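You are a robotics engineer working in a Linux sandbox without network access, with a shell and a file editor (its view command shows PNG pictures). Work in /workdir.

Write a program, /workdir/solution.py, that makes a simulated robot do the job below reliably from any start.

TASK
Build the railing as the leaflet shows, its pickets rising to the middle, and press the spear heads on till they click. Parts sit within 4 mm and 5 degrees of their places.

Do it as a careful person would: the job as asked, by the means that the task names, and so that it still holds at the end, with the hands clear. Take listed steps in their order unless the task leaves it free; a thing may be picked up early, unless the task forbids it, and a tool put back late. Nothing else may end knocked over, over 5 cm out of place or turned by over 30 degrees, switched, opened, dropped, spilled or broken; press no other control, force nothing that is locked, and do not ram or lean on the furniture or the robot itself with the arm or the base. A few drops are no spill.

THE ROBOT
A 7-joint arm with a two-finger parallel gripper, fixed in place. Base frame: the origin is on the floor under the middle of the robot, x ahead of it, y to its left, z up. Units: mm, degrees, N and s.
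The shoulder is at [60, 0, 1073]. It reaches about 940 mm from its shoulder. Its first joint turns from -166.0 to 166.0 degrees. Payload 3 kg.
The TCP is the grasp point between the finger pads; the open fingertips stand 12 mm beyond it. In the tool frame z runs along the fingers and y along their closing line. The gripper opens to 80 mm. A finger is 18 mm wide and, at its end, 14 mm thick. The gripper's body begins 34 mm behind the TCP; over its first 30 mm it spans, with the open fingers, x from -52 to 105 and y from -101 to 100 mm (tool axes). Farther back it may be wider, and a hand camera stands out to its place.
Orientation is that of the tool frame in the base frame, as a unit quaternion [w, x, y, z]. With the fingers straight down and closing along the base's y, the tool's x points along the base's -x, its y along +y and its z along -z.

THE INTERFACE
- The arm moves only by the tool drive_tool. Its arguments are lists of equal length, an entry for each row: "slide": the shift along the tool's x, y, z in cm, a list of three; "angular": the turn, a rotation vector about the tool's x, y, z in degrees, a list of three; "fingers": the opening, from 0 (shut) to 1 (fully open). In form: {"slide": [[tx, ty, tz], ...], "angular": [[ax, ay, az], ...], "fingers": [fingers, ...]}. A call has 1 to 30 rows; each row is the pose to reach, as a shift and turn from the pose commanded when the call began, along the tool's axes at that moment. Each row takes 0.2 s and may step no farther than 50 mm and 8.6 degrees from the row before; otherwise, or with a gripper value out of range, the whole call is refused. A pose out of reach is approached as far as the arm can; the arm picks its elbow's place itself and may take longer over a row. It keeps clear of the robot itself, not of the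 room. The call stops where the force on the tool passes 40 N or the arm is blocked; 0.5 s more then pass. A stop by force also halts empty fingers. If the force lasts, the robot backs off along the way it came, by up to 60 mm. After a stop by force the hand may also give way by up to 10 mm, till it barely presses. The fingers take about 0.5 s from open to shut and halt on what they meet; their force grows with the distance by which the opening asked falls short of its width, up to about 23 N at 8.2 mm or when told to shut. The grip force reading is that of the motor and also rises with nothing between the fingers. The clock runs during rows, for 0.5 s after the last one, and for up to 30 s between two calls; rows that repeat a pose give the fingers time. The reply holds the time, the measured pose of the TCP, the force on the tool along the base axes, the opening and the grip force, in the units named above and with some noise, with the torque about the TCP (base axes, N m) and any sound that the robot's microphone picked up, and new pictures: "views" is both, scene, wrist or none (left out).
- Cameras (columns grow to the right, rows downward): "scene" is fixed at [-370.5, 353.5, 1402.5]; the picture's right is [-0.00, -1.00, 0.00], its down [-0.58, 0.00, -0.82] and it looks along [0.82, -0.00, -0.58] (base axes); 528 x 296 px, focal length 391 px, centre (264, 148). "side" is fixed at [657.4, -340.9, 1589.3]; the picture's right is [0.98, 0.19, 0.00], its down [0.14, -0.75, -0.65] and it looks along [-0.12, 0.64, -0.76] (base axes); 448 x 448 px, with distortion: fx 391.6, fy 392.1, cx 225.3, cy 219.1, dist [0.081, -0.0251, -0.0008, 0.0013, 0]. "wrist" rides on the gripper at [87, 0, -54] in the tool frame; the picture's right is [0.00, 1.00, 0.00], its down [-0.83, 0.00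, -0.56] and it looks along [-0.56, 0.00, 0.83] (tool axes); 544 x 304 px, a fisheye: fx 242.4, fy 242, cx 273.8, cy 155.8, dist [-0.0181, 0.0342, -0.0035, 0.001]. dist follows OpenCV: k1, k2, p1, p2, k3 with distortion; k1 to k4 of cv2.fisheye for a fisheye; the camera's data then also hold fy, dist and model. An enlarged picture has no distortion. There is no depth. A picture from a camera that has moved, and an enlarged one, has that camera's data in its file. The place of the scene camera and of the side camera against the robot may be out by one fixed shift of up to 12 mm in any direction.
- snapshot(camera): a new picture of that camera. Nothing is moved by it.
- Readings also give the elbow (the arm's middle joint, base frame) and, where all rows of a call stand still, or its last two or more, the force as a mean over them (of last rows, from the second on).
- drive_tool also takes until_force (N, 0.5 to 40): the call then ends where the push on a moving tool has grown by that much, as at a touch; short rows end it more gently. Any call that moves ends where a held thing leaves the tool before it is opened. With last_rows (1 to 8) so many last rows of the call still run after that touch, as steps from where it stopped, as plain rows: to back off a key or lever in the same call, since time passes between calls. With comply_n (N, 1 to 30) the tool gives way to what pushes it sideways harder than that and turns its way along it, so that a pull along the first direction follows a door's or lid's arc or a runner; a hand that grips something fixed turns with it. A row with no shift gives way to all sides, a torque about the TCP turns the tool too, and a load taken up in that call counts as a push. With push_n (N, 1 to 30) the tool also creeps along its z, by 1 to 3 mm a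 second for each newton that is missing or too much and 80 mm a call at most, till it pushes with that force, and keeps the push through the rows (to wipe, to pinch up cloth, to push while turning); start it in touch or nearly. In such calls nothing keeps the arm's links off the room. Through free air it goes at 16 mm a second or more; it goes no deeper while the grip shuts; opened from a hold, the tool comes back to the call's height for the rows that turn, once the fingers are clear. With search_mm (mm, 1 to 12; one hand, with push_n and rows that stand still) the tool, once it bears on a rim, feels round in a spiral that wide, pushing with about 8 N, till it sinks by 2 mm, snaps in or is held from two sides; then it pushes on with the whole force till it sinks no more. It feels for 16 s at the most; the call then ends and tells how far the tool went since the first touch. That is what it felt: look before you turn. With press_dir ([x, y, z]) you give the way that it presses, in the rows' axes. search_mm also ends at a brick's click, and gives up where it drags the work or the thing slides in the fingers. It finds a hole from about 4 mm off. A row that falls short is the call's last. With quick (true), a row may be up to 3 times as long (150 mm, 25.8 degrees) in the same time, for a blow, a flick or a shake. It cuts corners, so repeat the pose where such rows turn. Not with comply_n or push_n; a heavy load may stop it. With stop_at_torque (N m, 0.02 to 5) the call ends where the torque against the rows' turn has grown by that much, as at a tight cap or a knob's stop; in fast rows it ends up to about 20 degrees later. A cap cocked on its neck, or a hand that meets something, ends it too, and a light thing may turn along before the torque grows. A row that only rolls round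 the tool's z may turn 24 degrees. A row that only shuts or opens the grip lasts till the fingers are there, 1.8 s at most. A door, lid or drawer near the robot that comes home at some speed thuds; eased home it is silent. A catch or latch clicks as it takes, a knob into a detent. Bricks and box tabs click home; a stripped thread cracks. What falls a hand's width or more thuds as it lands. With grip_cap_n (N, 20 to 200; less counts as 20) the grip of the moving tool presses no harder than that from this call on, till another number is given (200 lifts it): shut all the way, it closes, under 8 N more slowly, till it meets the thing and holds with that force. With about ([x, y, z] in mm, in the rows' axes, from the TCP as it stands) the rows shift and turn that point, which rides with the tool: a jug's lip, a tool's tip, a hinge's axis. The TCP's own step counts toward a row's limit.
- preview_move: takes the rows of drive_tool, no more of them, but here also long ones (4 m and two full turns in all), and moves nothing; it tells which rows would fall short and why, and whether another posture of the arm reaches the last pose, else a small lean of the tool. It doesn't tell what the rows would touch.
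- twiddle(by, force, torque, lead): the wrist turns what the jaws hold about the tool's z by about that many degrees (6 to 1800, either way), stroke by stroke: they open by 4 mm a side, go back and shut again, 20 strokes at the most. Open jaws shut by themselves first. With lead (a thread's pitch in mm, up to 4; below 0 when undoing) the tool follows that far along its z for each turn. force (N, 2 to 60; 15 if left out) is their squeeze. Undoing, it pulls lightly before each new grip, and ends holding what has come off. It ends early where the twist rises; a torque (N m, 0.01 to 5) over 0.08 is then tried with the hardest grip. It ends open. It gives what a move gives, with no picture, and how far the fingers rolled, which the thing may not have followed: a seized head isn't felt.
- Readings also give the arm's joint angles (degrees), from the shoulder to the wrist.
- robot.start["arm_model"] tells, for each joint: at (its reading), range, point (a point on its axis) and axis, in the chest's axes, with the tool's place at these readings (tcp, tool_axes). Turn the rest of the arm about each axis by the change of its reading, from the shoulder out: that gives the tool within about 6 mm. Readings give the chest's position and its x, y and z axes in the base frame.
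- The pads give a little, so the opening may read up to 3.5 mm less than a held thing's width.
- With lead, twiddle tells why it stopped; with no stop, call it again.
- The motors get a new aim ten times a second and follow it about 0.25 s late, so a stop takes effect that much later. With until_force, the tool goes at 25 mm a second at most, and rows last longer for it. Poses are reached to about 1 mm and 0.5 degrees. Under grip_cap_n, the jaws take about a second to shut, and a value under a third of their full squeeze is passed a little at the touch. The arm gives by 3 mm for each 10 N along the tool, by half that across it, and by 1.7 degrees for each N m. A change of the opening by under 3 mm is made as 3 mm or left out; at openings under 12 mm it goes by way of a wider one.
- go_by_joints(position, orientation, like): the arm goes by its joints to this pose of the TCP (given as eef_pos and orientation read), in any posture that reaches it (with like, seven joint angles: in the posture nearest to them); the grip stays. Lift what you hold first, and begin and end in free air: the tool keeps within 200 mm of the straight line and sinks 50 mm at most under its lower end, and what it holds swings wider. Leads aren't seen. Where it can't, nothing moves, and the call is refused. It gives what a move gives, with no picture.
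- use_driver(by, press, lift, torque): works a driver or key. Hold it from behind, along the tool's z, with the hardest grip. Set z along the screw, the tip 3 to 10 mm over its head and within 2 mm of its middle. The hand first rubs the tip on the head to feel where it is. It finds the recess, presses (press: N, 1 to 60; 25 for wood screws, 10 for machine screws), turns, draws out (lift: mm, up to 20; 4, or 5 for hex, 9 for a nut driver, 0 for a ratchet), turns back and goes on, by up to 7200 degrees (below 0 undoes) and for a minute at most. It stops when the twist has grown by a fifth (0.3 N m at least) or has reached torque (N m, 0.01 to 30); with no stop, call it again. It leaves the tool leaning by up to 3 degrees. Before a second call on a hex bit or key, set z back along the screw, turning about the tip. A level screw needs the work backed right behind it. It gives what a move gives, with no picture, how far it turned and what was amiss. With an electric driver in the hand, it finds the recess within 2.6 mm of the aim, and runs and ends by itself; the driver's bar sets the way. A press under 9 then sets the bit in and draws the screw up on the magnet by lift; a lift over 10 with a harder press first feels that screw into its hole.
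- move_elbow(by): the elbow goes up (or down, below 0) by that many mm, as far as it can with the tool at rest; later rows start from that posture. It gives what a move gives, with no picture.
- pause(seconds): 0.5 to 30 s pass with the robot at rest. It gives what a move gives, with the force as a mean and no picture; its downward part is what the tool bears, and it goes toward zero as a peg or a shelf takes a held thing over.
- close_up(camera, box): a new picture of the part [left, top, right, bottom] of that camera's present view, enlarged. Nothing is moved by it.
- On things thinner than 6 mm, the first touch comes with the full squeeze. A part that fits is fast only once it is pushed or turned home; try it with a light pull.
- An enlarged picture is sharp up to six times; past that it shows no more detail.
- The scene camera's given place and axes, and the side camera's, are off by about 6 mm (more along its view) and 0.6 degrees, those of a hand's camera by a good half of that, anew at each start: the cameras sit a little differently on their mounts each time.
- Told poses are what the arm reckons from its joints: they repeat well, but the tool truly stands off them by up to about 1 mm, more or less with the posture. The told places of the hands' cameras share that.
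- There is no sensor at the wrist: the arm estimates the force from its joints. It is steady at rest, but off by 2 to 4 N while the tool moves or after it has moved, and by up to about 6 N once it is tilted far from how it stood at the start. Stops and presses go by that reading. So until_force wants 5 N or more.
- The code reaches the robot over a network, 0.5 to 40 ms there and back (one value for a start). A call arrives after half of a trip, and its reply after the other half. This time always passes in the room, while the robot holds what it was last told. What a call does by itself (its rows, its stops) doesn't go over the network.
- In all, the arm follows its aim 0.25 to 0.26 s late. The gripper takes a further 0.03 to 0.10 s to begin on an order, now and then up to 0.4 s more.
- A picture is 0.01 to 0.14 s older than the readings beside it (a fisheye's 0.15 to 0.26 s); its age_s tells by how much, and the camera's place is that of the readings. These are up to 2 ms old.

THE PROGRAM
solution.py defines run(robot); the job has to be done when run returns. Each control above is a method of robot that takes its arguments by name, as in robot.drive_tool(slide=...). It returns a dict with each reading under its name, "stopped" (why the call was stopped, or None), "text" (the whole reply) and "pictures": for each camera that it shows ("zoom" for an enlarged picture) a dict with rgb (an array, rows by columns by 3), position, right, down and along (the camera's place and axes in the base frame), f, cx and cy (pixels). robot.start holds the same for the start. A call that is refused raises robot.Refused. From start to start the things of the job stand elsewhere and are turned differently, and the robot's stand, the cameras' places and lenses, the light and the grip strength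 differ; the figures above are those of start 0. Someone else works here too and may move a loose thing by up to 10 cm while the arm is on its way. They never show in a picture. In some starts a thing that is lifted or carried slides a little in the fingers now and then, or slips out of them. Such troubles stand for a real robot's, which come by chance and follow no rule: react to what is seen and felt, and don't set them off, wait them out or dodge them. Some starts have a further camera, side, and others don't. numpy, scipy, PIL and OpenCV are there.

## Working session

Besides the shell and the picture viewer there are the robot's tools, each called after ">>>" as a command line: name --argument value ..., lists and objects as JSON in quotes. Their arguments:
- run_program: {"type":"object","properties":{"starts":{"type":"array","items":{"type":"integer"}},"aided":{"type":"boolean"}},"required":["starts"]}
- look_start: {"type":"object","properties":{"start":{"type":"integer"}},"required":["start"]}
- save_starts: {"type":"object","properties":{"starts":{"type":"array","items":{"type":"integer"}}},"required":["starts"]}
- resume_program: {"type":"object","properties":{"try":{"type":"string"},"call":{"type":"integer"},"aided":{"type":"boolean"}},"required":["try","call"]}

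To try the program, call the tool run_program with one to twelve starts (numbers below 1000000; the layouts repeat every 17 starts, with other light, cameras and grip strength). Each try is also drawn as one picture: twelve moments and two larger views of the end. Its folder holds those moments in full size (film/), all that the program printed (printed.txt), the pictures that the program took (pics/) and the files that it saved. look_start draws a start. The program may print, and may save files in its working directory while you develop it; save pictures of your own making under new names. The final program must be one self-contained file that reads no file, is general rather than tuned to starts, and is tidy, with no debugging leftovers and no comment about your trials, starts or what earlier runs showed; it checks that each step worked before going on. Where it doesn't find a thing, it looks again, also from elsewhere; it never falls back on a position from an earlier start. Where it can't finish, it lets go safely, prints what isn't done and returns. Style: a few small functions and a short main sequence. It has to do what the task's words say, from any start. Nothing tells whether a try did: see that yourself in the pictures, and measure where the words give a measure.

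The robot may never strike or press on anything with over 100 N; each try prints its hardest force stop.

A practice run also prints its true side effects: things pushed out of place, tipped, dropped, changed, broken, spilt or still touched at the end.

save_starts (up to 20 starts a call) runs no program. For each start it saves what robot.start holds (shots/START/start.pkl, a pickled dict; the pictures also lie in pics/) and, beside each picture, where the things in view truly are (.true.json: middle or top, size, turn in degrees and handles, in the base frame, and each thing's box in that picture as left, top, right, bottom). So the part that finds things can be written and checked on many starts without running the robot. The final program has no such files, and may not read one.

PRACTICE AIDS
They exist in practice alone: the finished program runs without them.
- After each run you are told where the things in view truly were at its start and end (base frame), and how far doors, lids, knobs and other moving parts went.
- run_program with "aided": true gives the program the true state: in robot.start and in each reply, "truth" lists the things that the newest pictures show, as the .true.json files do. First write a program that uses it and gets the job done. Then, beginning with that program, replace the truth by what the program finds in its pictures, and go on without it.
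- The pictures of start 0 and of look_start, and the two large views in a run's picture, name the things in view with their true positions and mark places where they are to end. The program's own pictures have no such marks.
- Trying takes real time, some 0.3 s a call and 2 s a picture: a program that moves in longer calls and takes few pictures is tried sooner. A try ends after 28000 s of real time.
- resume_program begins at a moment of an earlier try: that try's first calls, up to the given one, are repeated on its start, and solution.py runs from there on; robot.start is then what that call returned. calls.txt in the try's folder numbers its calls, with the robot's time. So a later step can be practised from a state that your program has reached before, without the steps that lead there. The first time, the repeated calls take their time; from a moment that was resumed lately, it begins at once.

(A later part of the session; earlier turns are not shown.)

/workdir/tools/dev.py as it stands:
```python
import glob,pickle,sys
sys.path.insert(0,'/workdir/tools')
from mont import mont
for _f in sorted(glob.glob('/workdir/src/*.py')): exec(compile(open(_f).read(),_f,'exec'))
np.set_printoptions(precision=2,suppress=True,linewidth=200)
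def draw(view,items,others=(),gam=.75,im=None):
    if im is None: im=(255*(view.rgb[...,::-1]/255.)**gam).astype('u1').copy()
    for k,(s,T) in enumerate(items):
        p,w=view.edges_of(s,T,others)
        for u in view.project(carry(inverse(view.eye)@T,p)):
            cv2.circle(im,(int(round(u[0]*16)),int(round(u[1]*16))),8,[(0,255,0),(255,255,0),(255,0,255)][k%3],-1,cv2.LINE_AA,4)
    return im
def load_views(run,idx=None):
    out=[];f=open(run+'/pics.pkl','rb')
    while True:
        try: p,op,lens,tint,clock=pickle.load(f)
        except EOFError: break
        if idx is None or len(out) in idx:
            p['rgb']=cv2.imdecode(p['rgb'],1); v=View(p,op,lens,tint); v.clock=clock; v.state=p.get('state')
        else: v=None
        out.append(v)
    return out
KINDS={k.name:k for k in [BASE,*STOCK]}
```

```bash
cd /workdir && ls runs/024_start105 && grep -n -i -E "ring|thud|TROUBLE|groove" runs/024_start105/log.txt | cut -c1-220 | head -90
```

```text
calls.txt
film
film.png
log.txt
pics
pics.pkl
printed.txt
solution.py
things.pkl
38:find ring 4 [0.7  0.79 0.85 0.76]
39:  found ring 0.85 True [686.26 225.24 772.61] 89.94 TRUE [ 0.3  1.2 -1.4] tilt 90
40:  found ring 0.79 True [620.34 277.41 772.53] 89.94 TRUE [ 0.3  1.4 -1.5] tilt 90
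41:  found ring 0.76 True [720.83 268.99 772.81] 89.98 TRUE [-0.2  1.  -1.2] tilt 90
42:  found ring 0.7 True [654.88 321.26 772.81] 89.98 TRUE [-0.1  1.3 -1.2] tilt 90
43:find ring stand 1 [0.73]
44:  found ring stand 0.73 True [670.53 273.11 746.01] 0.26 
294:TROUBLE a collar slipped out of the fingers
345:   mv 278 454.2 [396.7 491.1 930.5] err [-0.63  0.   -0.03  0.13  0.1  -0.22] F [-2.0, 0.6, -0.5] gap 35.3 0.0 q [ 54  18   1 117  -1  45 -83]  mean force: [-1.69, 0.23, -0.42] heard: thud
411:   mv 330 539.8 [396.8 491.7 930.5] err [ 0.08 -0.43  0.02  0.03 -0.59  0.37] F [-2.9, 0.5, -0.4] gap 35.0 0.0 q [ 54  18   1 116   0  45 -83]  mean force: [-2.71, 0.4, -0.99] heard: thud
421:transfer ring grip 0 0.09 0.26 tops 65 140.8 goal [ 96.    0.  118.2]
424:  locate ring 0.92 [ 2.96  0.04 -0.53 -0.   -0.53 -0.  ] TRUE [-2.4  2.6 -1.3] tilt 90
433:  held ring 0.92 [ 1.48  0.04  2.55 -0.01 -0.    0.01] TRUE [0.6 0.3 1.3] tilt 90
437:  held ring 0.94 [-0.13 -0.    0.05 -0.01  0.    0.  ] TRUE [0.9 0.2 1.6] tilt 90
439:  lower ring low 11.83 rise 95.8
444:  groove 0.0 ring 0.04 tilt -0.01 TRUE [ 0.5 -0.9  1.9] tilt 90
451:  sits ring 0.86 [-0.51  0.48  0.16 -0.04  0.44 -0.  ] TRUE [-0.4  1.7 -1.3] tilt 90
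452:transfer ring grip 0 0.09 0.59 tops 65 160.8 goal [ 32.    0.  118.2]
456:  locate ring 0.88 [ 0.43  0.03 -0.62 -0.   -0.05 -0.  ] TRUE [-0.4  1.2 -1.4] tilt 90
465:  held ring 0.88 [-1.13 -0.17  1.9   0.05 -0.   -0.04] TRUE [0.6 0.7 1.7] tilt 91
469:  held ring 0.95 [-0.18 -0.17  0.16  0.05 -0.   -0.04] TRUE [0.9 0.6 1.1] tilt 91
471:  lower ring low 31.28 rise 115.8
476:  groove 0.0 ring -0.26 tilt -0.0 TRUE [0.7 0.4 1. ] tilt 91
483:  sits ring 0.47 [0.14 0.51 0.41 0.   0.21 0.01] TRUE [ 47.4 -40.   -1.3] tilt 90
484:transfer ring grip 0 0.09 0.6 tops 65 160.8 goal [-32.    0.  118.2]
487:  locate ring 0.91 [-0.18  0.05  0.02 -0.   -0.3  -0.  ] TRUE [-0.   0.9 -1.1] tilt 90
495:  held ring 0.9 [-0.58 -0.09  1.62  0.05 -0.   -0.03] TRUE [0.9 0.4 1.2] tilt 89
499:  held ring 0.92 [-0.73 -0.03  1.18  0.02 -0.   -0.01] TRUE [ 1.3 -0.2  1.4] tilt 90
501:  lower ring low 32.02 rise 115.8
506:  groove 0.2 ring -0.18 tilt 0.0 TRUE [ 1.5 -0.7  1.9] tilt 90
513:  sits ring 0.74 [-0.66 -0.03  0.64 -0.53 -0.9   0.03] TRUE [ 0.1  3.7 -1.7] tilt 90
514:transfer ring grip 0 0.08 0.26 tops 65 140.8 goal [-96.    0.  118.2]
517:  locate ring 0.86 [-0.26  0.07 -0.02  0.    0.12 -0.  ] TRUE [ 0.1  1.1 -1.1] tilt 90
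525:  held ring 0.89 [-1.03 -0.24  1.69  0.06 -0.   -0.05] TRUE [1.4 0.5 0.4] tilt 89
529:  held ring 0.9 [-0.26 -0.08  0.23  0.05 -0.   -0.03] TRUE [ 1.3 -0.2  1. ] tilt 89
531:  lower ring low 11.14 rise 95.8
536:  groove 0.5 ring -0.66 tilt 0.0 TRUE [ 1.2 -0.   0.9] tilt 89
543:  sits ring 0.96 [ 0.09  0.69  0.05 -0.73  0.62  0.01] TRUE [-0.2  2.6 -1. ] tilt 90
547:  sits ring 0.56 [-0.78  1.53 -0.25  0.51 -0.22  0.12] TRUE [-0.4  0.4 -0.5] tilt 90
548:  sits ring 0.08 [ 0.59 -1.38 -1.88 -0.97 -0.16 -0.02] TRUE [ 45.7 -42.   -3.4] tilt 90
549:  sits ring 0.53 [-0.44  0.68 -1.16  0.17 -0.47 -0.16] TRUE [ 0.2  0.8 -1.3] tilt 90
550:  sits ring 0.56 [-0.59  1.19 -0.59  0.72 -0.22  0.02] TRUE [-0.1  1.1 -0.7] tilt 90
554:  sits ring 0.35 [ 0.9   0.62 -1.22  0.45  0.9  -0.03] TRUE [ 45.5 -40.   -1. ] tilt 90
782:  sits ring 0.59 [-0.67 -0.34  0.14  0.34  1.79 -0.01] TRUE [-0.1  1.8 -2. ] tilt 90
783:  sits ring 0.18 [ 0.52 -0.29 -1.04  0.38 -0.39  0.03] TRUE [ 46.5 -40.5  -1.9] tilt 90
784:  sits ring 0.57 [-0.25 -0.22 -0.62  1.38  1.42  0.01] TRUE [-0.5  1.2 -1.8] tilt 90
785:  sits ring 0.56 [-0.22 -0.46 -0.77  0.58  0.63  0.05] TRUE [-1.5  1.  -2. ] tilt 90
797:  sits ring 0.13 [ 0.29 -1.49 -1.42  0.06  0.61 -0.02] TRUE [ 46.3 -42.1  -3.2] tilt 90
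801:  sits ring 0.06 [-0.61 -0.6   0.93 -1.14  0.23  0.  ] TRUE [ 48.2 -40.1  -2.2] tilt 90
```

```bash
cd /workdir && sed -n 440,484p runs/024_start105/log.txt | cut -c1-230; cat tools/show.py
```

```text
   mv 353 574.9 [322.4 556.7 984.8] err [-0.6  -0.6  -0.13 -0.18  0.1  -0.34] F [-1.5, 0.8, -1.3] gap 11.4 42.2 q [ 66  18   1 106 -12  59 -66] 
   mv 354 577.0 [322.4 556.5 970.1] err [-0.59 -0.45  0.58 -0.18  0.1  -0.34] F [-0.8, 0.8, -0.6] gap 11.4 42.1 q [ 66  19   1 107 -12  57 -65] 
   mv 355 580.5 [322.9 555.9 894.7] err [ 0.26 -0.33  0.15 -0.18  0.1  -0.34] F [0.2, 1.1, 0.2] gap 11.4 41.4 q [ 65  26   1 110 -14  49 -63] 
   pic 71 f 856.8
  groove 0.0 ring 0.04 tilt -0.01 TRUE [ 0.5 -0.9  1.9] tilt 90
   mv 358 582.9 [322.9 555.9 894.8] err [-0.    0.04  0.    0.06 -0.05 -0.04] F [0.2, 1.1, 0.1] gap 11.4 41.6 q [ 65  26   1 110 -14  49 -63]  mean force: [0.16, 1.1, 0.11]
   mv 359 584.2 [322.9 555.9 894.8] err [-0.    0.04  0.    0.06 -0.05 -0.04] F [0.2, 1.1, 0.5] gap 23.2 0.1 q [ 65  26   1 110 -14  49 -63]  mean force: [0.16, 1.1, 0.46]
   mv 360 586.1 [ 321.6  556.  1023.7] err [-0.48  0.7   0.21  0.11  0.35  0.19] F [-1.0, 0.2, -1.4] gap 23.2 0.0 q [ 64  16   4 104 -12  64 -65] 
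   mv 361 587.4 [ 321.8  555.9 1023.6] err [-0.29  0.64  0.35  0.11  0.35  0.19] F [-0.9, 0.3, -1.3] gap 80.2 0.0 q [ 64  16   4 104 -12  64 -65]  mean force: [-0.92, 0.28, -1.36]
   pic 72 f 1159.0
  base 0.94 [ 0.14 -0.3  -0.14 -0.    0.    0.03]
  sits ring 0.86 [-0.51  0.48  0.16 -0.04  0.44 -0.  ] TRUE [-0.4  1.7 -1.3] tilt 90
transfer ring grip 0 0.09 0.59 tops 65 160.8 goal [ 32.    0.  118.2]
   mv 364 594.2 [ 321.6  555.2 1084.9] err [-0.17 -0.3  -0.52  0.04 -0.06 -0.  ] F [-0.2, 1.3, -0.7] gap 80.2 0.2 q [ 64  13   4  99 -11  72 -67] 
   mv 365 597.7 [625.8 271.8 865. ] err [-0.1   0.06  0.15 -0.11  0.17  0.02] F [-0.6, 0.3, -0.5] gap 80.2 0.0 q [ 22  32   0 103  17  53  50] 
   pic 73 f 1184.2
  locate ring 0.88 [ 0.43  0.03 -0.62 -0.   -0.05 -0.  ] TRUE [-0.4  1.2 -1.4] tilt 90
   mv 368 600.5 [624.6 271.9 864.8] err [ 0.18 -0.16  0.15  0.37 -0.25 -0.01] F [-1.1, 0.1, 0.2] gap 23.2 0.1 q [ 23  32   0 103  16  53  51]  mean force: [-1.07, 0.02, 0.13]
   mv 369 603.6 [624.7 271.7 800.3] err [ 0.03 -0.25 -0.07  0.3  -0.11 -0.02] F [-0.5, 0.9, 0.6] gap 23.2 0.1 q [ 22  39   1 102  17  47  49] 
   mv 370 604.9 [624.7 271.6 800.4] err [-0.01 -0.33 -0.18  0.3  -0.11 -0.02] F [-0.6, 0.8, 0.8] gap 11.4 42.1 q [ 23  39   1 102  17  47  49]  mean force: [-0.58, 0.76, 0.67]
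   mv 371 606.0 [624.7 271.7 820.3] err [ 0.03 -0.25 -0.07  0.3  -0.11 -0.02] F [0.5, 0.9, -0.7] gap 11.4 42.0 q [ 23  37   0 103  17  49  50] 
   mv 372 607.2 [624.5 271.6 864.8] err [ 0.07 -0.46  0.12  0.3  -0.11 -0.02] F [-1.5, -0.1, 0.2] gap 11.4 42.1 q [ 23  32   0 103  16  53  51] 
   mv 373 611.4 [ 369.3  515.3 1176.8] err [-0.05 -0.28 -0.46  0.04 -0.12  0.2 ] F [0.1, -0.5, -1.2] gap 11.4 41.6 q [ 57   8   6  92 -10  82 -74] 
   mv 374 612.6 [ 369.4  514.8 1046.7] err [ 0.33  0.03 -0.29  0.03 -0.13  0.31] F [-1.7, 1.3, -1.4] gap 11.4 42.0 q [ 56  12   6 107 -12  64 -71] 
   pic 74 f 478.1
  held ring 0.88 [-1.13 -0.17  1.9   0.05 -0.   -0.04] TRUE [0.6 0.7 1.7] tilt 91
  base 0.89 [ 0.1   0.18 -0.05  0.    0.   -0.01]
   mv 377 615.2 [ 368.6  516.2 1010.9] err [-0.71 -0.27  0.24  0.13 -0.16 -0.12] F [-0.2, 1.5, 0.4] gap 11.4 42.1 q [ 60  14   2 110 -12  59 -71] 
   pic 75 f 491.5
  held ring 0.95 [-0.18 -0.17  0.16  0.05 -0.   -0.04] TRUE [0.9 0.6 1.1] tilt 91
  base 0.93 [-0.06 -0.05 -0.08 -0.    0.    0.05]
  lower ring low 31.28 rise 115.8
   mv 380 617.6 [ 368.5  516.  1005.1] err [-0.21  0.16 -0.12 -0.03 -0.12 -0.07] F [0.6, 0.8, -0.5] gap 11.4 42.0 q [ 60  14   2 110 -12  59 -71] 
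   mv 381 619.7 [369.  515.7 991. ] err [ 0.33  0.06  0.08 -0.03 -0.12 -0.07] F [-0.6, -0.6, -0.8] gap 11.4 41.8 q [ 60  15   2 111 -12  57 -71] 
   mv 382 623.3 [369.5 515.5 913.6] err [ 0.68 -0.11  1.04 -0.03 -0.12 -0.07] F [0.1, 0.1, -0.2] gap 11.4 41.4 q [ 59  22   2 114 -14  48 -68] 
   pic 76 f 1004.9
  groove 0.0 ring -0.26 tilt -0.0 TRUE [0.7 0.4 1. ] tilt 91
   mv 385 625.6 [369.4 515.7 914. ] err [ 0.   -0.26  0.   -0.05 -0.03  0.02] F [0.2, -0.3, -0.3] gap 11.4 41.8 q [ 59  21   2 114 -14  48 -68] 
   mv 386 627.0 [369.2 514.7 914. ] err [ 0.5   0.63  0.09 -0.05 -0.03  0.02] F [0.4, 0.2, -0.4] gap 23.2 0.1 q [ 59  21   2 114 -14  48 -68]  mean force: [0.36, 0.16, -0.45]
   mv 387 628.9 [ 367.8  515.8 1044.6] err [-0.68  0.71 -0.61  0.06  0.45 -0.06] F [0.2, 1.6, 0.4] gap 23.2 0.1 q [ 58  12   4 107 -12  64 -71] 
   mv 388 630.4 [ 367.9  515.8 1044.8] err [-0.57  0.65 -0.79 -0.01  0.6  -0.06] F [0.3, 1.2, 0.3] gap 80.2 0.0 q [ 58  12   4 107 -12  64 -71]  mean force: [0.3, 1.18, 0.4]
   pic 77 f 1150.0
  base 0.95 [ 0.06 -0.06 -0.06 -0.    0.    0.02]
  sits ring 0.47 [0.14 0.51 0.41 0.   0.21 0.01] TRUE [ 47.4 -40.   -1.3] tilt 90
transfer ring grip 0 0.09 0.6 tops 65 160.8 goal [-32.    0.  118.2]
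exec(open('/workdir/tools/dev.py').read())
run=sys.argv[1]; idx=[int(a) for a in sys.argv[2].split(',')]; size=int(sys.argv[3]) if len(sys.argv)>3 else 500
vs=load_views(run,idx); ims=[]
for i in idx:
    v=vs[i]; th=[(KINDS[n].shape,(v.tool@inverse(v.state['hold']) if h else T)) for n,T,h,p in v.state['things']]
    im=draw(v,th if len(sys.argv)<5 else [],th,gam=.8); im=cv2.resize(im,(size,size),interpolation=cv2.INTER_AREA); cv2.putText(im,str(i),(5,20),0,.7,(0,255,255),2); ims.append(im)
mont(ims,'/workdir/tmp/a.png',min(len(ims),1500//size))
```

```bash
cd /workdir && export OMP_NUM_THREADS=1 OPENBLAS_NUM_THREADS=1 && rm -f tmp/a.png && python tools/show.py runs/024_start105 71,72,76,77,81,82 500 raw
```

```text
(no output)
```

View /workdir/tmp/a.png

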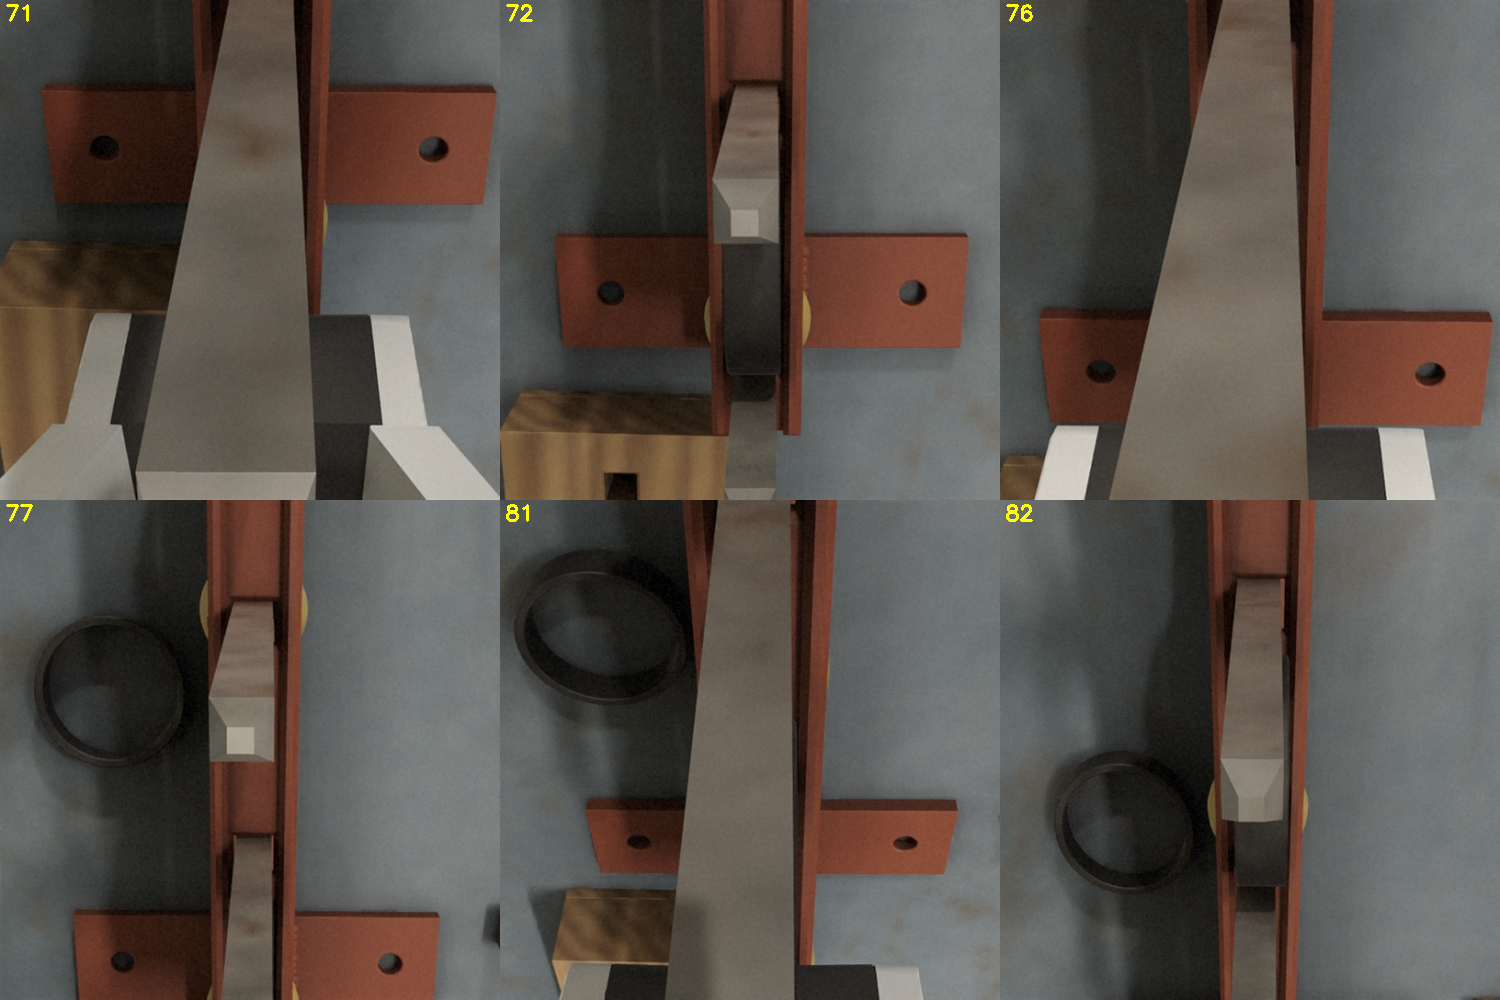

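```bash
cd /workdir && cat src/10_shape.py src/45_plan.py
```

```text
# ---------------------------------------------------------------- shapes

CROSSWISE = [[1, 2], [0, 2], [0, 1]]        # for each axis, the other two


def box(x0, x1, y0, y1, z0, z1):
    return np.array(list(itertools.product((x0, x1), (y0, y1), (z0, z1))), float)


def square(width, z, x=0.0):
    return np.array([(x + i * width / 2, j * width / 2, z) for i, j in ((1, 1), (-1, 1), (-1, -1), (1, -1))])


def circle(width, z, x=0.0, y=0.0, corners=32):
    a = np.arange(corners) * 2 * np.pi / corners
    return np.c_[x + width / 2 * np.cos(a), y + width / 2 * np.sin(a), np.full(corners, z)]


def stack(section, *levels):
    return np.vstack([section(width, z) for width, z in levels])


class Shape:
    """A thing made of convex solids, with outlines (corners, facing along z) drawn on it.

    points lie on its edges, skin all over it, core inside it (outside a bore along z) and halo round it.
    """

    def __init__(self, solids, outlines=(), step=2.0, bore=0.0):
        self.solids, self.corners, self.step, self.planes, edges, faces = solids, np.vstack(solids), step, [], [], []
        for corners in solids:
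            hull = ConvexHull(corners)
            faces += [strewn(triangle, 2 * step) for triangle in corners[hull.simplices]]
            self.planes.append(np.unique(hull.equations.round(4), axis=0))
            for i, (face, neighbours) in enumerate(zip(hull.simplices, hull.neighbors)):
                for k, j in enumerate(neighbours):
                    if j > i and hull.equations[i, :3] @ hull.equations[j, :3] < 0.9999:
                        edges.append((*corners[np.delete(face, k)], *hull.equations[[i, j], :3]))
        for corners, facing in outlines:
            edges += [(a, b, (0, 0, facing), (0, 0, 0)) for a, b in zip(corners, np.roll(corners, 1, 0))]
        rows, dense = [], []
        for a, b, one, other in edges:
            count = max(1, round(min(length(b - a) / step, 3 * np.sqrt(length(b - a) / step))))
            rows += [(a + (b - a) * (k + 0.5) / count, (b - a) / length(b - a), one, other) for k in range(count)]
            dense.append(np.linspace(a, b, 2 + int(length(b - a) / step)))
        self.points, self.ways, self.one, self.other = np.array(rows, float).transpose(1, 0, 2)
        self.sharp = np.sum(self.one * self.other, 1) < 0.9
        self.low, self.high = self.corners.min(0), self.corners.max(0)
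        self.middle, self.radius = (self.low + self.high) / 2, length(self.high - self.low) / 2
        cloud = np.random.default_rng(0).uniform(self.low - 8 * step, self.high + 8 * step, (20000, 3))
        depth = np.maximum(self.gap(cloud), bore / 2 - length(cloud[:, :2]))
        self.core, self.halo = cloud[depth < -0.4 * step], cloud[(depth > 3 * step) & (depth < 7 * step)]
        self.skin = np.vstack([thinned(np.vstack([self.corners, *dense]), 2 * step),
                               thinned(np.vstack(faces), min(4 * step, 12))])

    def hides(self, eye, points):
        """Which of the points lie behind this thing, seen from the eye."""
        hidden = np.zeros(len(points), bool)
        for planes in self.planes:
            out = planes[:, :3] @ eye + planes[:, 3] + 0.15
            rate = (points - eye) @ planes[:, :3].T
            cross = -out / np.where(abs(rate) < 1e-9, 1e-9, rate)
            enter = np.where(rate < 0, cross, 0).max(1)
            hidden |= np.maximum(enter, 0) < np.where(rate >= 0, cross, 1).min(1).clip(max=1)
        return hidden

    def lift_over(self, points, up, margins):
        """How far this thing must go along up to be clear of the points by their margins, and to stay so."""
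        lift = 0.0
        for planes in self.planes:
            rate = planes[:, :3] @ up + 1e-9
            cross = (points @ planes[:, :3].T + planes[:, 3] - margins[:, None]) / rate
            last, first = cross[:, rate < 0].min(1), cross[:, rate > 0].max(1)
            lift = last[last > first].max(initial=lift)
        return lift

    def gap(self, points):
        """How far each point lies outside this thing, at the least."""
        return np.min([(points @ planes[:, :3].T + planes[:, 3]).max(-1) for planes in self.planes], 0)


def strewn(triangle, spacing):
    """Points all over a triangle, no further apart than spacing."""
    n = 1 + int(length(triangle - np.roll(triangle, 1, 0)).max() / spacing)
    i, j = np.triu_indices(n + 1)
    return np.c_[i, j - i, n - j] @ triangle / n


def thinned(points, cell):
    return points[np.unique(np.floor(points / cell), axis=0, return_index=True)[1]]


# ---------------------------------------------------------------- planning

class Room:
    """The space that the table, some things on it, the wall behind it and the cameras' poles leave to the arm."""

    def __init__(self, chain, table, things, poles):
        self.chain, self.table, self.top = chain, table, table.centre[2]
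        clouds = [(carry(T, shape.skin), 13 * (shape is LEAFLET.shape)) for shape, T in things]
        clouds += [(np.linspace((*pole[:2], self.top), pole, 40), 70) for pole in poles]
        sides = [table.T @ turn @ shift(table.half[k % 2] + 50) for k, turn in enumerate(QUARTERS)]
        back = max(sides, key=lambda side: side[:3, 0] @ (table.centre - chain.shoulder))
        clouds += [(carry(back, np.mgrid[:1, -700:700:30, :700:30].reshape(3, -1).T), 15)]
        self.points = np.vstack([points for points, _ in clouds])
        self.berths = np.concatenate([np.full(len(points), berth) for points, berth in clouds])
        self.tree, self.cells = KDTree(self.points), {}

    def lift(self, tool, opening, margin=0.0, held=None):
        """How far the hand, and what it holds (shape, pose in the tool), must be raised to be free from there up."""
        bodies = [(fingers(opening), tool, 1.3), (PALM, tool, 3.0), (FITTINGS, tool, 3.0)]
        cell = tuple(np.round(tool[:2, 3] / 50) * 50)
        if cell not in self.cells:
            around = length(self.points[:, :2] - cell) < 270
            self.cells[cell] = np.float32([*self.points[around].T, self.berths[around]])
        lift = 0.0
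        for shape, T, least in bodies + ([(held[0], tool @ held[1], 0.0)] if held else []):
            corners, keep = carry(T, shape.corners), least + margin
            (x0, y0, z0), (x1, y1, _) = (corners.min(0) - keep).tolist(), (corners.max(0) + keep).tolist()
            x, y, z, berth = self.cells[cell]
            below = (x + berth > x0) & (x - berth < x1) & (y + berth > y0) & (y - berth < y1)
            near = self.cells[cell][:, below & (z + berth > z0)]
            lift = max(lift, self.top - z0)
            if near.size:
                lift = max(lift, shape.lift_over(carry(inverse(T), near[:3].T), T[2, :3], near[3] + keep))
        return lift

    def arm_gap(self, q):
        """How far the arm keeps off everything, its own stand included, in each posture."""
        centres = self.chain.balls(q)
        distance, nearest = self.tree.query(centres, distance_upper_bound=200)
        distance = np.minimum(distance - np.r_[self.berths, 0][nearest], centres[..., 2] - self.top)
        stand = length(centres[:, -5:, :2] - self.chain.shoulder[:2]).min(1) - 230
        return np.minimum((distance - self.chain.ball_radii).min(1), stand)

    def passable(self, a, b, opening, held):
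        q = np.linspace(a, b, 2 + int(abs(b - a) @ (1, 1, 0.7, 0.7, 0.3, 0.4, 0.15) / 1.5))
        return self.arm_gap(q).min() > 2 and not any(self.lift(T, opening, 12, held) for T in self.chain.tools(q))

    def raised(self, q):
        """Postures that hold the tool higher and higher, drawn in where it would be out of reach."""
        tool = self.chain.tools(q[None])[0]
        inward = (self.chain.shoulder - tool[:3, 3])[:2]
        postures = [q]
        for up in (60, 130, 210, 300, 400):
            goals = np.array([shift(*inward / length(inward) * pull * up, up) @ tool for pull in (0, 0.2, 0.4, 0.7)])
            for ease in (0, 1500):
                found, reached = self.chain.solve(goals, [q] * 4, rounds=25, ease=ease)
                if reached.any():
                    postures.append(found[reached.argmax()])
                    break
        return postures

    def route(self, start, end, opening, held):
        """The postures of the lowest free way from start to end, or None."""
        columns = self.raised(start), self.raised(end)

        @cache
        def climb(side, i):
            """The postures that lead up a column to its i-th, in as few hops as are free, or None."""
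            q = columns[side][i]
            for k, foot in enumerate(columns[side][:i]):
                if climb(side, k) is not None and self.passable(foot + (q - foot) / 4, q, opening, held):
                    return climb(side, k) + [q]
            return None if i else []

        for i, j in sorted(np.ndindex(*map(len, columns)), key=sum):
            if None not in (climb(0, i), climb(1, j)) and self.passable(columns[0][i], columns[1][j], opening, held):
                return climb(0, i) + climb(1, j)[::-1] + [end]
        return None


class Place:
    """Where a thing is taken or left: on the table, or on the bottom rail and then in its axes.

    The thing comes down to it from rise above, and may be let go slack above it.
    """

    def __init__(self, kind, T, rise=0.0, slack=2.0, base=None):
        self.kind, self.own, self.rise, self.slack, self.base = kind, T, rise, slack, base

    @property
    def T(self):
        return self.base.T @ self.own if self.base else self.own


# The hand comes down to place.T @ hold from top above it, where the arm has the posture q
Lane = namedtuple("Lane", "cost place grip hold top q")


def lanes(room, place, grips):
    """For each of the grips that can be used at a place, the best way to come down there."""
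    chain, kind, drafts, goals = room.chain, place.kind, [], []
    for grip in grips:
        for hold in kind.turns @ grip.hold:
            tool = place.T @ hold
            low = room.lift(tool, grip.opening) if tool[2, 2] < 0.2 else np.inf
            if low <= place.slack:
                tight = sum(room.lift(shift(z=low) @ tool, grip.opening, margin) > 2 * margin for margin in (3, 8))
                top = max(place.rise + 45, 65, room.lift(tool, 80, 16, (kind.shape, inverse(hold))))
                cost = grip.cost + low / 60 + tight / 3 + 3 * abs(tool[2, 1])
                drafts.append(Lane(cost, place, grip, hold, top, None))
                goals += [[shift(z=up) @ tool for up in np.linspace(low, top, 3)]] * 3
    if not drafts:
        return {}
    goals = np.array(goals)
    q, works = chain.solve(goals[:, 0], chain.seeds(goals[::3, 0]).reshape(-1, 7))
    costs = np.where(works, 0.0, np.inf)
    for stop in range(3):
        live = np.isfinite(costs)
        if live.any():
            q[live], works = chain.solve(goals[live, stop], q[live], rounds=12, ease=0)
            gap = room.arm_gap(q[live])
            costs[live] += np.where(works & (gap > 8), chain.strain(q[live])[0] / 3 + 3 / np.maximum(gap, 8), np.inf)
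    return cheapest(drafts[i // 3]._replace(cost=drafts[i // 3].cost + costs[i], q=q[i])
                    for i in np.flatnonzero(np.isfinite(costs)))


def cheapest(found):
    """Of some lanes, the cheapest for each grip."""
    return {lane.grip: lane for lane in sorted(found, key=lambda lane: -lane.cost)}


def halts(room, kind):
    """Places on the table, in easy reach and far from everything, where a thing can be left to be gripped anew."""
    grid = carry(room.table.T, np.mgrid[-800:800:25, -800:800:25, :1].reshape(3, -1).T)
    grid = grid[room.table.inset(grid) > 50] * (1, 1, 0) + (0, 0, room.top)
    effort = abs(length((grid - room.chain.shoulder)[:, :2]) - 560) / 3
    clutter, places = KDTree(thinned(room.points[:, :2], 8)), []
    for rest in kind.halts:
        T = pose(room.table.T[:3, :3]) @ shift(*-carry(rest, kind.shape.middle)[:2]) @ rest
        covered = grid[:, None] + thinned(carry(T, kind.shape.skin) * (1, 1, 0), 25)
        space = np.minimum(clutter.query(covered[..., :2])[0], room.table.inset(covered)).min(1)
        merit = np.where(space > 25, np.minimum(space, 110) - effort, -np.inf)
        for _ in range(2):
            if merit.max() > -np.inf:
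                places.append(Place(kind, shift(*grid[merit.argmax()]) @ T))
                merit[length(grid - grid[merit.argmax()]) < 200] = -np.inf
    return places


def by_way_of_halts(room, kind, grips, onward):
    """Adds to the lanes onward (one for each grip) those to halts from which they can be reached."""
    stops = [lanes(room, place, grips) for place in halts(room, kind)]
    onward = dict(onward)
    for stop in stops + stops:
        rest = min((lane.cost + onward[grip].cost for grip, lane in stop.items() if grip in onward), default=np.inf)
        for grip, lane in stop.items():
            if lane.cost + rest + 2 < (onward[grip].cost if grip in onward else np.inf):
                onward[grip] = lane._replace(cost=lane.cost + rest + 2)
    return onward


def viewpoints(room, points, things):
    """Up to three postures, the best first, from which the camera shows most of the points, each from another side."""
    chain, middle = room.chain, (points.min(0) + points.max(0)) / 2
    focus = carry(LENS @ spin("x", 8), (0, 0, 190 + 0.7 * length(np.ptp(points, axis=0))))
    tools = [hand_pose(middle, bearing, tilt) @ shift(*-focus)
             for bearing in range(0, 360, 20) for tilt in (-15, 10, 25)]
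    tools = np.array([tool for tool in tools if room.lift(tool, 80, 20) == 0]).reshape(-1, 4, 4)
    q, works = chain.solve(tools, chain.seeds(tools)[:, 0])
    eyes = (tools @ LENS)[:, :3, 3]
    sides = (eyes - middle) / length(eyes - middle)[:, None]
    shown = np.array([unhidden(eye, points, things).sum() for eye in eyes])
    shown = shown / shown.max(initial=1)
    merit = np.where(works & (room.arm_gap(q) > 20), shown - abs(sides[:, 2] - 0.65) - chain.strain(q)[0] / 3, -np.inf)
    found = []
    while len(found) < 3 and merit.max(initial=-np.inf) > -np.inf:
        found.append(q[merit.argmax()])
        merit[sides @ sides[merit.argmax()] > 0.8] = -np.inf
    return found


def design(base):
    """The leaflet's steps after the bottom rail, each as the places of its parts."""
    row = [(kind, x, SEAT + kind.shape.high[2]) for kind, x in zip((SHORT, MEDIUM, LONG, MEDIUM, SHORT), HOLES)]
    highest = SEAT + LONG.shape.high[2]
    channel = BEAM + 50        # its underside, on the collars
    ring = channel + 4.7 + 25.5
    flat = ring + 25.5 + 2.5
    return [[Place(kind, shift(x, 0, SEAT), BEAM - SEAT, 12, base) for kind, x, _ in row],
            [Place(COLLAR, shift(x, 0, BEAM + 25), top - BEAM, top - BEAM - 18, base) for _, x, top in row[::2]],
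            [Place(CHANNEL, shift(z=channel), highest - channel, 100, base)],
            [Place(RING, shift(x + PITCH / 2, 0, ring) @ spin("x", 90), max(top, next_top) - ring + 12, 45, base)
             for (_, x, top), (_, _, next_top) in zip(row, row[1:])],
            [Place(FLAT, shift(z=flat), highest - flat + 2.5, 45, base)],
            [Place(SPEAR, shift(x, 0, top - 19), 19, 0, base) for _, x, top in row]]
```

```bash
cd /workdir && cat src/30_vision.py
```

```text
# ---------------------------------------------------------------- fitting shapes to pictures

# For each shade of a colour: log(R/G), log(B/G) and log(G) against the table top's own, and how widely each scatters
COLOURS = {"table": [((0.0, 0.0, -0.1), (0.045, 0.045, 0.4))],
           "red": [((0.66, -0.29, -0.55), (0.11, 0.07, 0.45))],
           "brass": [((0.22, -0.58, 0.15), (0.045, 0.11, 0.5))],
           "wood": [((0.32, -0.41, 0.0), (0.045, 0.06, 0.35))],
           "paper": [((0.15, -0.2, 0.75), (0.07, 0.09, 0.25))],
           "iron": [((0.15, -0.14, -0.65), (0.06, 0.07, 0.4)), ((0.07, -0.06, -1.2), (0.07, 0.07, 0.2)),
                    ((0.115, -0.115, 0.15), (0.025, 0.025, 0.35))]}


def tints(rgb):
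    r, g, b = np.log(cv2.GaussianBlur(rgb.astype(np.float32), (0, 0), 1.0) + 4).transpose(2, 0, 1)
    return np.dstack([r - g, b - g, g])


class View:
    """An undistorted picture from the wrist camera, with the tool's pose and opening at the time."""

    def __init__(self, picture, opening, lens=LENS, table_tint=None):
        axes = Rotation.from_matrix(np.array([picture[k] for k in ("right", "down", "along")]).T)
        self.tool = pose(axes.as_matrix(), picture["position"]) @ inverse(LENS)
        self.eye, self.opening, self.table_tint = self.tool @ lens, opening, table_tint
        self.f, self.centre = picture["f"], np.array([picture["cx"], picture["cy"]]) - 0.5
        self.rgb, self.hand = picture["rgb"], [(fingers(round(opening)), self.tool), (PALM, self.tool)]
        self.size = np.array(self.rgb.shape[1::-1])
        self.lab = cv2.cvtColor(self.rgb.astype(np.float32) / 255, cv2.COLOR_RGB2Lab) * np.float32([1, 1.5, 1.5])

    @cached_property
    def colours(self):
        """For each colour, how likely each pixel is to be of it."""
        tint = tints(self.rgb) - self.table_tint
        odds = [sum(np.exp(-0.5 * np.sum(((tint - mean) / spread) ** 2, 2)) for mean, spread in np.float32(shades))
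                for shades in COLOURS.values()]
        total = sum(odds) + 0.003
        return {name: np.float16(odd / total) for name, odd in zip(COLOURS, odds)}

    def detail(self):
        """The fine pattern of light and dark, outside the hand."""
        fine, coarse = (cv2.GaussianBlur(self.lab[..., 0], (0, 0), blur) for blur in (1.5, 5))
        return np.tanh((fine - coarse) / 1.5) * self.outside([])

    def project(self, points):
        """Pixels of points given in the camera's axes."""
        return points[..., :2] / np.maximum(points[..., 2:], 1) * self.f + self.centre

    def pixels(self, T, points):
        return self.project(carry(inverse(self.eye) @ T, points))

    def holds(self, pixels, margin=4):
        return np.all((pixels > margin) & (pixels < self.size - margin), -1)

    def sample(self, image, pixels):
        column, row = np.moveaxis(np.clip(pixels.round(), 0, self.size - 1).astype(int), -1, 0)
        return np.float32(image[row, column])

    def open_to(self, T, points, others):
        """Which of the points are in the picture and behind nothing."""
        shown = self.holds(self.pixels(T, points))
        shown[shown] = unhidden(self.eye[:3, 3], carry(T, points[shown]), [*others, *self.hand])
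        return shown

    def edges_of(self, shape, T, others=()):
        """The points on the shape's edges that this view shows, and the edges' directions there."""
        ray = carry(inverse(T), self.eye[:3, 3]) - shape.points
        ray /= length(ray)[:, None]
        one, other = np.sum(ray * shape.one, 1), np.sum(ray * shape.other, 1)
        shown = np.where(shape.sharp, np.maximum(one, other) > 0.02, one * other < 0)
        shown &= (abs(np.sum(ray * shape.ways, 1)) < 0.97) & self.holds(self.pixels(T, shape.points))
        shown &= shown.cumsum() % (1 + shown.sum() // 400) == 0
        shown[shown] = self.open_to(T, shape.points[shown], [(shape, T), *others])
        return shape.points[shown], shape.ways[shown]

    def lines(self, C, points, ways):
        """Pixels and unit normals of edge points; C takes the points to the camera's axes."""
        pixels = self.project(carry(C, points))
        along = self.project(carry(C, points + 0.1 * ways)) - pixels
        return pixels, along[:, ::-1] * (1, -1) / length(along)[:, None]

    def nearest_edge(self, pixels, normals, reach):
        """How far along each normal the likeliest edge lies, and how clear it is (0 to 1)."""
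        step = max(0.5, reach / 6)
        across = np.arange(-16, 17) * step
        along = np.array([-2, 0, 2])[:, None, None] * (normals[:, ::-1] * (1, -1))[:, None, None]
        grid = np.float32(pixels[:, None, None] + across[:, None] * normals[:, None, None] + along)
        grid = grid.reshape(len(pixels), -1, 2)
        colours = cv2.remap(self.lab, grid, None, cv2.INTER_LINEAR, borderMode=cv2.BORDER_REPLICATE)
        colours = sum(np.split(colours, 3, axis=1)) / 3
        colours = cv2.GaussianBlur(colours, (7, 1), max(0.8, 0.9 / step))
        strength = length(np.gradient(colours, axis=1)) / min(step, 1)
        clear = strength / (strength + 1.0)
        peak = (strength >= np.roll(strength, 1, 1)) & (strength > np.roll(strength, -1, 1))
        best = (peak * clear ** 2 * np.exp(-0.5 * (across / reach) ** 2))[:, 1:-1].argmax(1) + 1
        a, b, c = (strength[np.arange(len(best)), best + k] for k in (-1, 0, 1))
        offset = across[best] + step * np.clip(0.5 * (a - c) / np.minimum(a - 2 * b + c, -1e-6), -1, 1)
        return offset, b ** 2 / (b ** 2 + 0.8 ** 2)

    @cached_property
    def grain(self):
        """Per pixel, the cosine and sine of twice the direction across the edge there."""
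        gy, gx = np.gradient(cv2.GaussianBlur(self.lab, (0, 0), 1.2), axis=(0, 1))
        xx, yy, xy = (gx * gx).sum(2), (gy * gy).sum(2), (gx * gy).sum(2)
        return np.float16(cv2.GaussianBlur(np.dstack([xx - yy, 2 * xy]) / (xx + yy + 0.7)[..., None], (0, 0), 2.0))

    def match(self, T, points, ways, shifts):
        """For each shift of T, how many of the points lie on an edge that runs their way."""
        C = inverse(self.eye) @ T
        nx, ny = self.lines(C, points, ways)[1].T
        pixels = self.project(carry(C, points) + (shifts @ self.eye[:3, :3])[:, None])
        return np.sum(self.sample(self.grain, pixels) * np.c_[nx * nx - ny * ny, 2 * nx * ny], (1, 2))

    def outside(self, things):
        """A mask of the pixels that show none of the things, nor the hand."""
        mask = np.ones(self.rgb.shape[:2], np.float32)
        for shape, T in [*things, *self.hand]:
            for solid in shape.solids:
                corners = carry(inverse(self.eye) @ T, solid)
                if corners[:, 2].min() > 10:
                    cv2.fillConvexPoly(mask, cv2.convexHull(self.project(corners).round().astype(np.int32)), 0)
        return cv2.erode(mask, np.ones((5, 5)))

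    def weighted(self, colour, mask):
        return np.dstack([self.colours[colour] * mask, mask])

    def flattened(self, image, origin, cell, size):
        """The image as it lies on a level square of cells, the first of them at origin."""
        C = inverse(self.eye) @ shift(*origin)
        lens = np.array([[self.f, 0, self.centre[0]], [0, self.f, self.centre[1]], [0, 0, 1]])
        warp = lens @ (C[:3, [0, 1, 3]] * (cell, cell, 1))
        return cv2.warpPerspective(image, warp, (size, size), flags=cv2.INTER_LINEAR | cv2.WARP_INVERSE_MAP)


def unhidden(eye, points, things):
    """Which of the points can be seen from the eye past the things (shape, pose)."""
    shown = np.ones(len(points), bool)
    if not len(points):
        return shown
    middle = points.mean(0)
    sight, spread = middle - eye, length(points - middle).max()
    centres = np.array([T[:3, :3] @ shape.middle + T[:3, 3] for shape, T in things]).reshape(-1, 3) - eye
    along = np.clip(centres @ sight / (sight @ sight), 0, 1)
    for (shape, T), aside in zip(things, length(centres - along[:, None] * sight)):
        if aside > shape.radius + spread:
            continue
        origin, ends = (eye - T[:3, 3]) @ T[:3, :3], (points - T[:3, 3]) @ T[:3, :3]
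        near = shown & np.all((np.minimum(ends, origin) < shape.high) & (np.maximum(ends, origin) > shape.low), 1)
        if near.any():
            shown[near] = ~shape.hides(origin, ends[near])
    return shown


def settle(pairs, cameras, spread, reaches):
    """Finds the numbers x that lay edge points on the pictures' edges.

    pairs holds (view, points, ways); cameras(x) gives, for each pair, the pose of its points in the
    camera; spread is how far each number is likely to be from 0. Returns x and the share of the
    points that then lie on an edge.
    """
    x, spread = np.zeros(len(spread)), np.asarray(spread, float)
    for reach in reaches:
        here = cameras(x)
        moved = [cameras(x + 0.01 * e) for e in np.eye(len(x))]
        slopes, misses, clears, reach_px = [], [], [], []
        for i, (view, points, ways) in enumerate(pairs):
            pixels, normals = view.lines(here[i], points, ways)
            reach_px.append(np.full(len(points), max(1.0, reach * view.f / carry(here[i], points)[:, 2].mean())))
            miss, clear = view.nearest_edge(pixels, normals, reach_px[-1][0])
            slopes.append(np.array([np.sum((view.project(carry(m[i], points)) - pixels) * normals, 1) / 0.01
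                                    for m in moved]).T)
            misses.append(miss)
            clears.append(clear)
        slope, miss, clear, reach_px = map(np.concatenate, (slopes, misses, clears, reach_px))
        change = np.zeros(len(x))
        for _ in range(5):
            rest = (miss - slope @ change) / reach_px
            weight = clear / (1 + 2 * rest ** 2) ** 2 / (2 * reach_px) ** 2
            change = np.linalg.solve(slope.T @ (slope * weight[:, None]) + np.diag(spread ** -2),
                                     slope.T @ (weight * miss) - x / spread ** 2)
        x += change
    return x, np.mean(clear * (abs(rest) < 1))


def shown_edges(views, shape, T, others):
    pairs = [(view, *view.edges_of(shape, T, others)) for view in views]
    return [pair for pair in pairs if len(pair[1]) > 8]


def fit(views, kind, T, frame, spread, others, reach=1.5):
    """The pose near T whose edges fit the views, and how well they and its colour do (0 to 1).

    spread is how far T may be off, as a nudge in the axes of frame.
    """
    support, own = 0.0, inverse(frame) @ T
    for reaches in (np.geomspace(reach, 1, 2 + int(reach)), (0.7, 0.5, 0.4, 0.4)):
        pairs = shown_edges(views, kind.shape, frame @ own, others)
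        if not pairs:
            return T, 0.0
        eyes = [inverse(view.eye) @ frame for view, _, _ in pairs]
        x, support = settle(pairs, lambda x: eyes @ (nudge(x) @ own), spread, reaches)
        own = nudge(x) @ own
    T, core = frame @ own, kind.shape.core[:200]
    shades = [kind.colour] + ["paper"] * (kind.colour == "brass")        # brass may glare
    shown = [(view, view.pixels(T, core[view.open_to(T, core, others)])) for view in views]
    colour = np.concatenate([sum(view.sample(view.colours[shade], pixels) for shade in shades)
                             for view, pixels in shown])
    return T, support * min(1.0, (colour.sum() + 1) / (len(colour) + 3) / 0.5)


def search(views, kind, T, frame, span, others, least=0, trust=0.07):
    """Like fit, for a thing that may be off by as much as span; a pose far from T has to fit better by trust."""
    radii = length(carry(inverse(frame) @ T, kind.shape.corners)[:, CROSSWISE]).max(0)
    strides = np.clip(kind.shape.step, 2, 3) * np.r_[1, 1, 1, np.degrees(1.5 / radii)]
    steps = [np.arange(-n, n + 1) * stride for n, stride in zip(span // strides, strides)]
    shifts = np.array(list(itertools.product(*steps[:3]))) @ frame[:3, :3].T
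    found = []
    for turn in itertools.product(*steps[3:]):
        U = frame @ nudge((0, 0, 0, *turn)) @ inverse(frame) @ T
        pairs = shown_edges(views, kind.shape, U, others)
        score = sum((view.match(U, points, ways, shifts) for view, points, ways in pairs), np.zeros(len(shifts)))
        found.append((score.max() / (20 + sum(len(pair[1]) for pair in pairs)), shift(*shifts[score.argmax()]) @ U))
    starts = [T] + [U for _, U in sorted(found, key=lambda entry: -entry[0])[:2]]
    kept, *moved = (fit(views, kind, U, frame, np.clip(span, least, 3), others) for U in starts)
    best = max(moved, key=lambda entry: entry[1])
    T, support = best if best[1] > kept[1] + trust else kept
    if kind is COLLAR:
        return fit(views, kind, turned_by_hole(views, T, others), frame, np.clip(span, least, 3), others)
    return T, support


def turned_by_hole(views, T, others):
    """A collar's pose, turned about its axis till its square hole lies where the views show it."""
    shape = COLLAR.shape
    hole = length(shape.points[:, :2]) < 9.5
    points, ways = shape.points[hole], shape.ways[hole]

    def score(U):
        shown = [(view, view.open_to(U, points, [(shape, U), *others])) for view in views]
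        return sum(view.match(U, points[mask], ways[mask], np.zeros((1, 3)))[0] for view, mask in shown)

    return max((T @ spin("z", yaw) for yaw in sorted(np.arange(-45, 45, 1.5), key=abs)), key=score)


def shifted_by_rims(view, T, others):
    """The channel rail's pose, shifted across till its colour ends at both its rims."""
    rims = np.array([(x, y, 8.2) for x in range(-150, 151, 3) for y in (-12, 12)])
    rims, red = rims[view.open_to(T, rims, others)], view.colours["red"]

    def score(U):
        return sum(np.sign(inward) * view.sample(red, view.pixels(U, rims * (1, 1 - inward / 12, 1))).sum()
                   for inward in (-1.2, -0.8, -0.4, 0.4, 0.8, 1.2))

    return max((T @ shift(y=y) for y in sorted(np.arange(-35, 36) / 10, key=abs)), key=score)


def level(T, kind):
    """The level frame at the middle of a thing, headed along its length or, if that is upright, its x axis."""
    along = T[:3, np.argmax(kind.shape.high - kind.shape.low)]
    return shift(*carry(T, kind.shape.middle)) @ spin("z", heading(along if abs(along[2]) < 0.7 else T[:3, 0]))


def colour_map(views, pictures, origin, cell, size):
    """The views' common word on a level square; pictures hold (value x weight, weight) for each."""
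    total = sum(view.flattened(picture, origin, cell, size) for view, picture in zip(views, pictures))
    return total[..., 0] / (total[..., 1] + 0.3)


def spot(views, masks, kind, rest, centre, radius):
    """Scores and poses in which a thing resting so, within radius of centre, would fill a patch of its colour."""
    shape, cell = kind.shape, 2 * max(kind.shape.step, 2)
    rest = shift(*-carry(rest, shape.middle)[:2]) @ rest
    low, high, first, arc = (-np.inf, -np.inf, 1), (np.inf, np.inf, 51), 0, 360 if kind in POINTED else 180
    if kind is LEAFLET:        # it faces the robot, and is known by its front edge
        high, first, arc = (np.inf, -50, 15), heading(centre) - 160, 140
    core, halo = (carry(rest, points) for points in (shape.core, shape.halo))
    core, halo = (points[np.all((points > low) & (points < high), 1)][:100] for points in (core, halo))
    probes, weights = np.vstack([core, halo]), [1 / len(core)] * len(core) + [-0.8 / len(halo)] * len(halo)
    size, pad = int(2 * radius / cell), int(length(probes[:, :2]).max() / cell) + 2
    corner = centre - (radius, radius, 0)
    pictures = [view.weighted(kind.colour, mask) for view, mask in zip(views, masks)]
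    layers = {k: colour_map(views, pictures, corner + np.array([-pad, -pad, k]) * cell, cell, size + 2 * pad)
              for k in set(np.round(probes[:, 2] / cell))}
    best, yaws = np.zeros((size, size), np.float32), np.zeros((size, size))
    for yaw in first + np.arange(0, arc, np.degrees(1.5 / pad)):
        score = np.zeros_like(best)
        for (i, j, k), weight in zip(np.round(carry(spin("z", yaw), probes) / cell).astype(int), weights):
            score = cv2.scaleAdd(layers[k][pad + j:pad + j + size, pad + i:pad + i + size], weight, score)
        yaws[score > best] = yaw
        best = np.maximum(best, score)
    peaks = np.argwhere((best > 0.2) & (best == cv2.dilate(best, np.ones((7, 7)))))
    return [(best[j, i], shift(*(corner + (i * cell, j * cell, 0))) @ spin("z", yaws[j, i]) @ rest) for j, i in peaks]


def betters(places, scores):
    """For each of the places, how many in the same square of the table have a higher score."""
    squares = places[:, :2] // 80 @ (1, 1000)
    order, counts = np.lexsort((-scores, squares)), np.zeros(len(scores))
    counts[order] = np.arange(len(order)) - np.searchsorted(squares[order], squares[order])
    return counts


def tumble(views, masks, kind, centre, radius):
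    """Poses in any attitude, best first, in which a thing within radius of centre would fill a space of its colour."""
    shape, rng, cell, corner = kind.shape, np.random.default_rng(0), 3.5, centre - (radius, radius, 0)
    pictures = [view.weighted(kind.colour, mask) for view, mask in zip(views, masks)]
    size = int(2 * radius / cell)
    space = np.array([np.float16(colour_map(views, pictures, corner + (0, 0, cell * k), cell, size) ** 2)
                      for k in range(72)]).T
    space[:, :, [0, -1]] = 0
    probes = np.float32(np.vstack([shape.core[:50], shape.halo[:50]]) - shape.middle)

    def scores(turns, places):
        turned = probes @ np.float32(turns.as_matrix()).transpose(0, 2, 1)
        cells = (turned + np.float32(places[:, None] - corner)) / cell
        filled = space[tuple(np.clip(cells + 0.5, 0, np.array(space.shape) - 1).astype(np.int16).T)]
        sunk = np.maximum(-cells[:, :50, 2].min(1), 0)
        return filled[:50].mean(0, float) - 0.8 * filled[50:].mean(0, float) - sunk / 4

    seeds = np.argwhere(space >= 0.3 * space.max())
    seeds = seeds[betters(cell * seeds, space[tuple(seeds.T)]) < 500]
    turns = Rotation.from_quat(rng.normal(size=(12000, 4)))
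    places = corner + cell * rng.choice(seeds, len(turns)) - turns.apply(rng.choice(probes[:50], len(turns)))
    best, radii = scores(turns, places), length(shape.core.std(0)[CROSSWISE])
    for stride in np.geomspace(10, 1, 120):
        keep = np.argsort(betters(places, best) / 1500 - best)[:max(300, int(len(best) * 0.96))]
        turns, places, best = turns[keep], places[keep], best[keep]
        reach = stride * rng.uniform(size=(len(best), 1))
        new_turns = turns * Rotation.from_rotvec(rng.normal(size=places.shape) * reach / radii)
        new_places = places + rng.normal(size=places.shape) * reach
        new = scores(new_turns, new_places)
        better = new > best
        turns[better], places[better], best[better] = new_turns[better], new_places[better], new[better]
    order = np.argsort(betters(places, best) / 100 - best)
    return [pose(turns[i].as_matrix(), places[i]) @ shift(*-shape.middle) for i in order]
```

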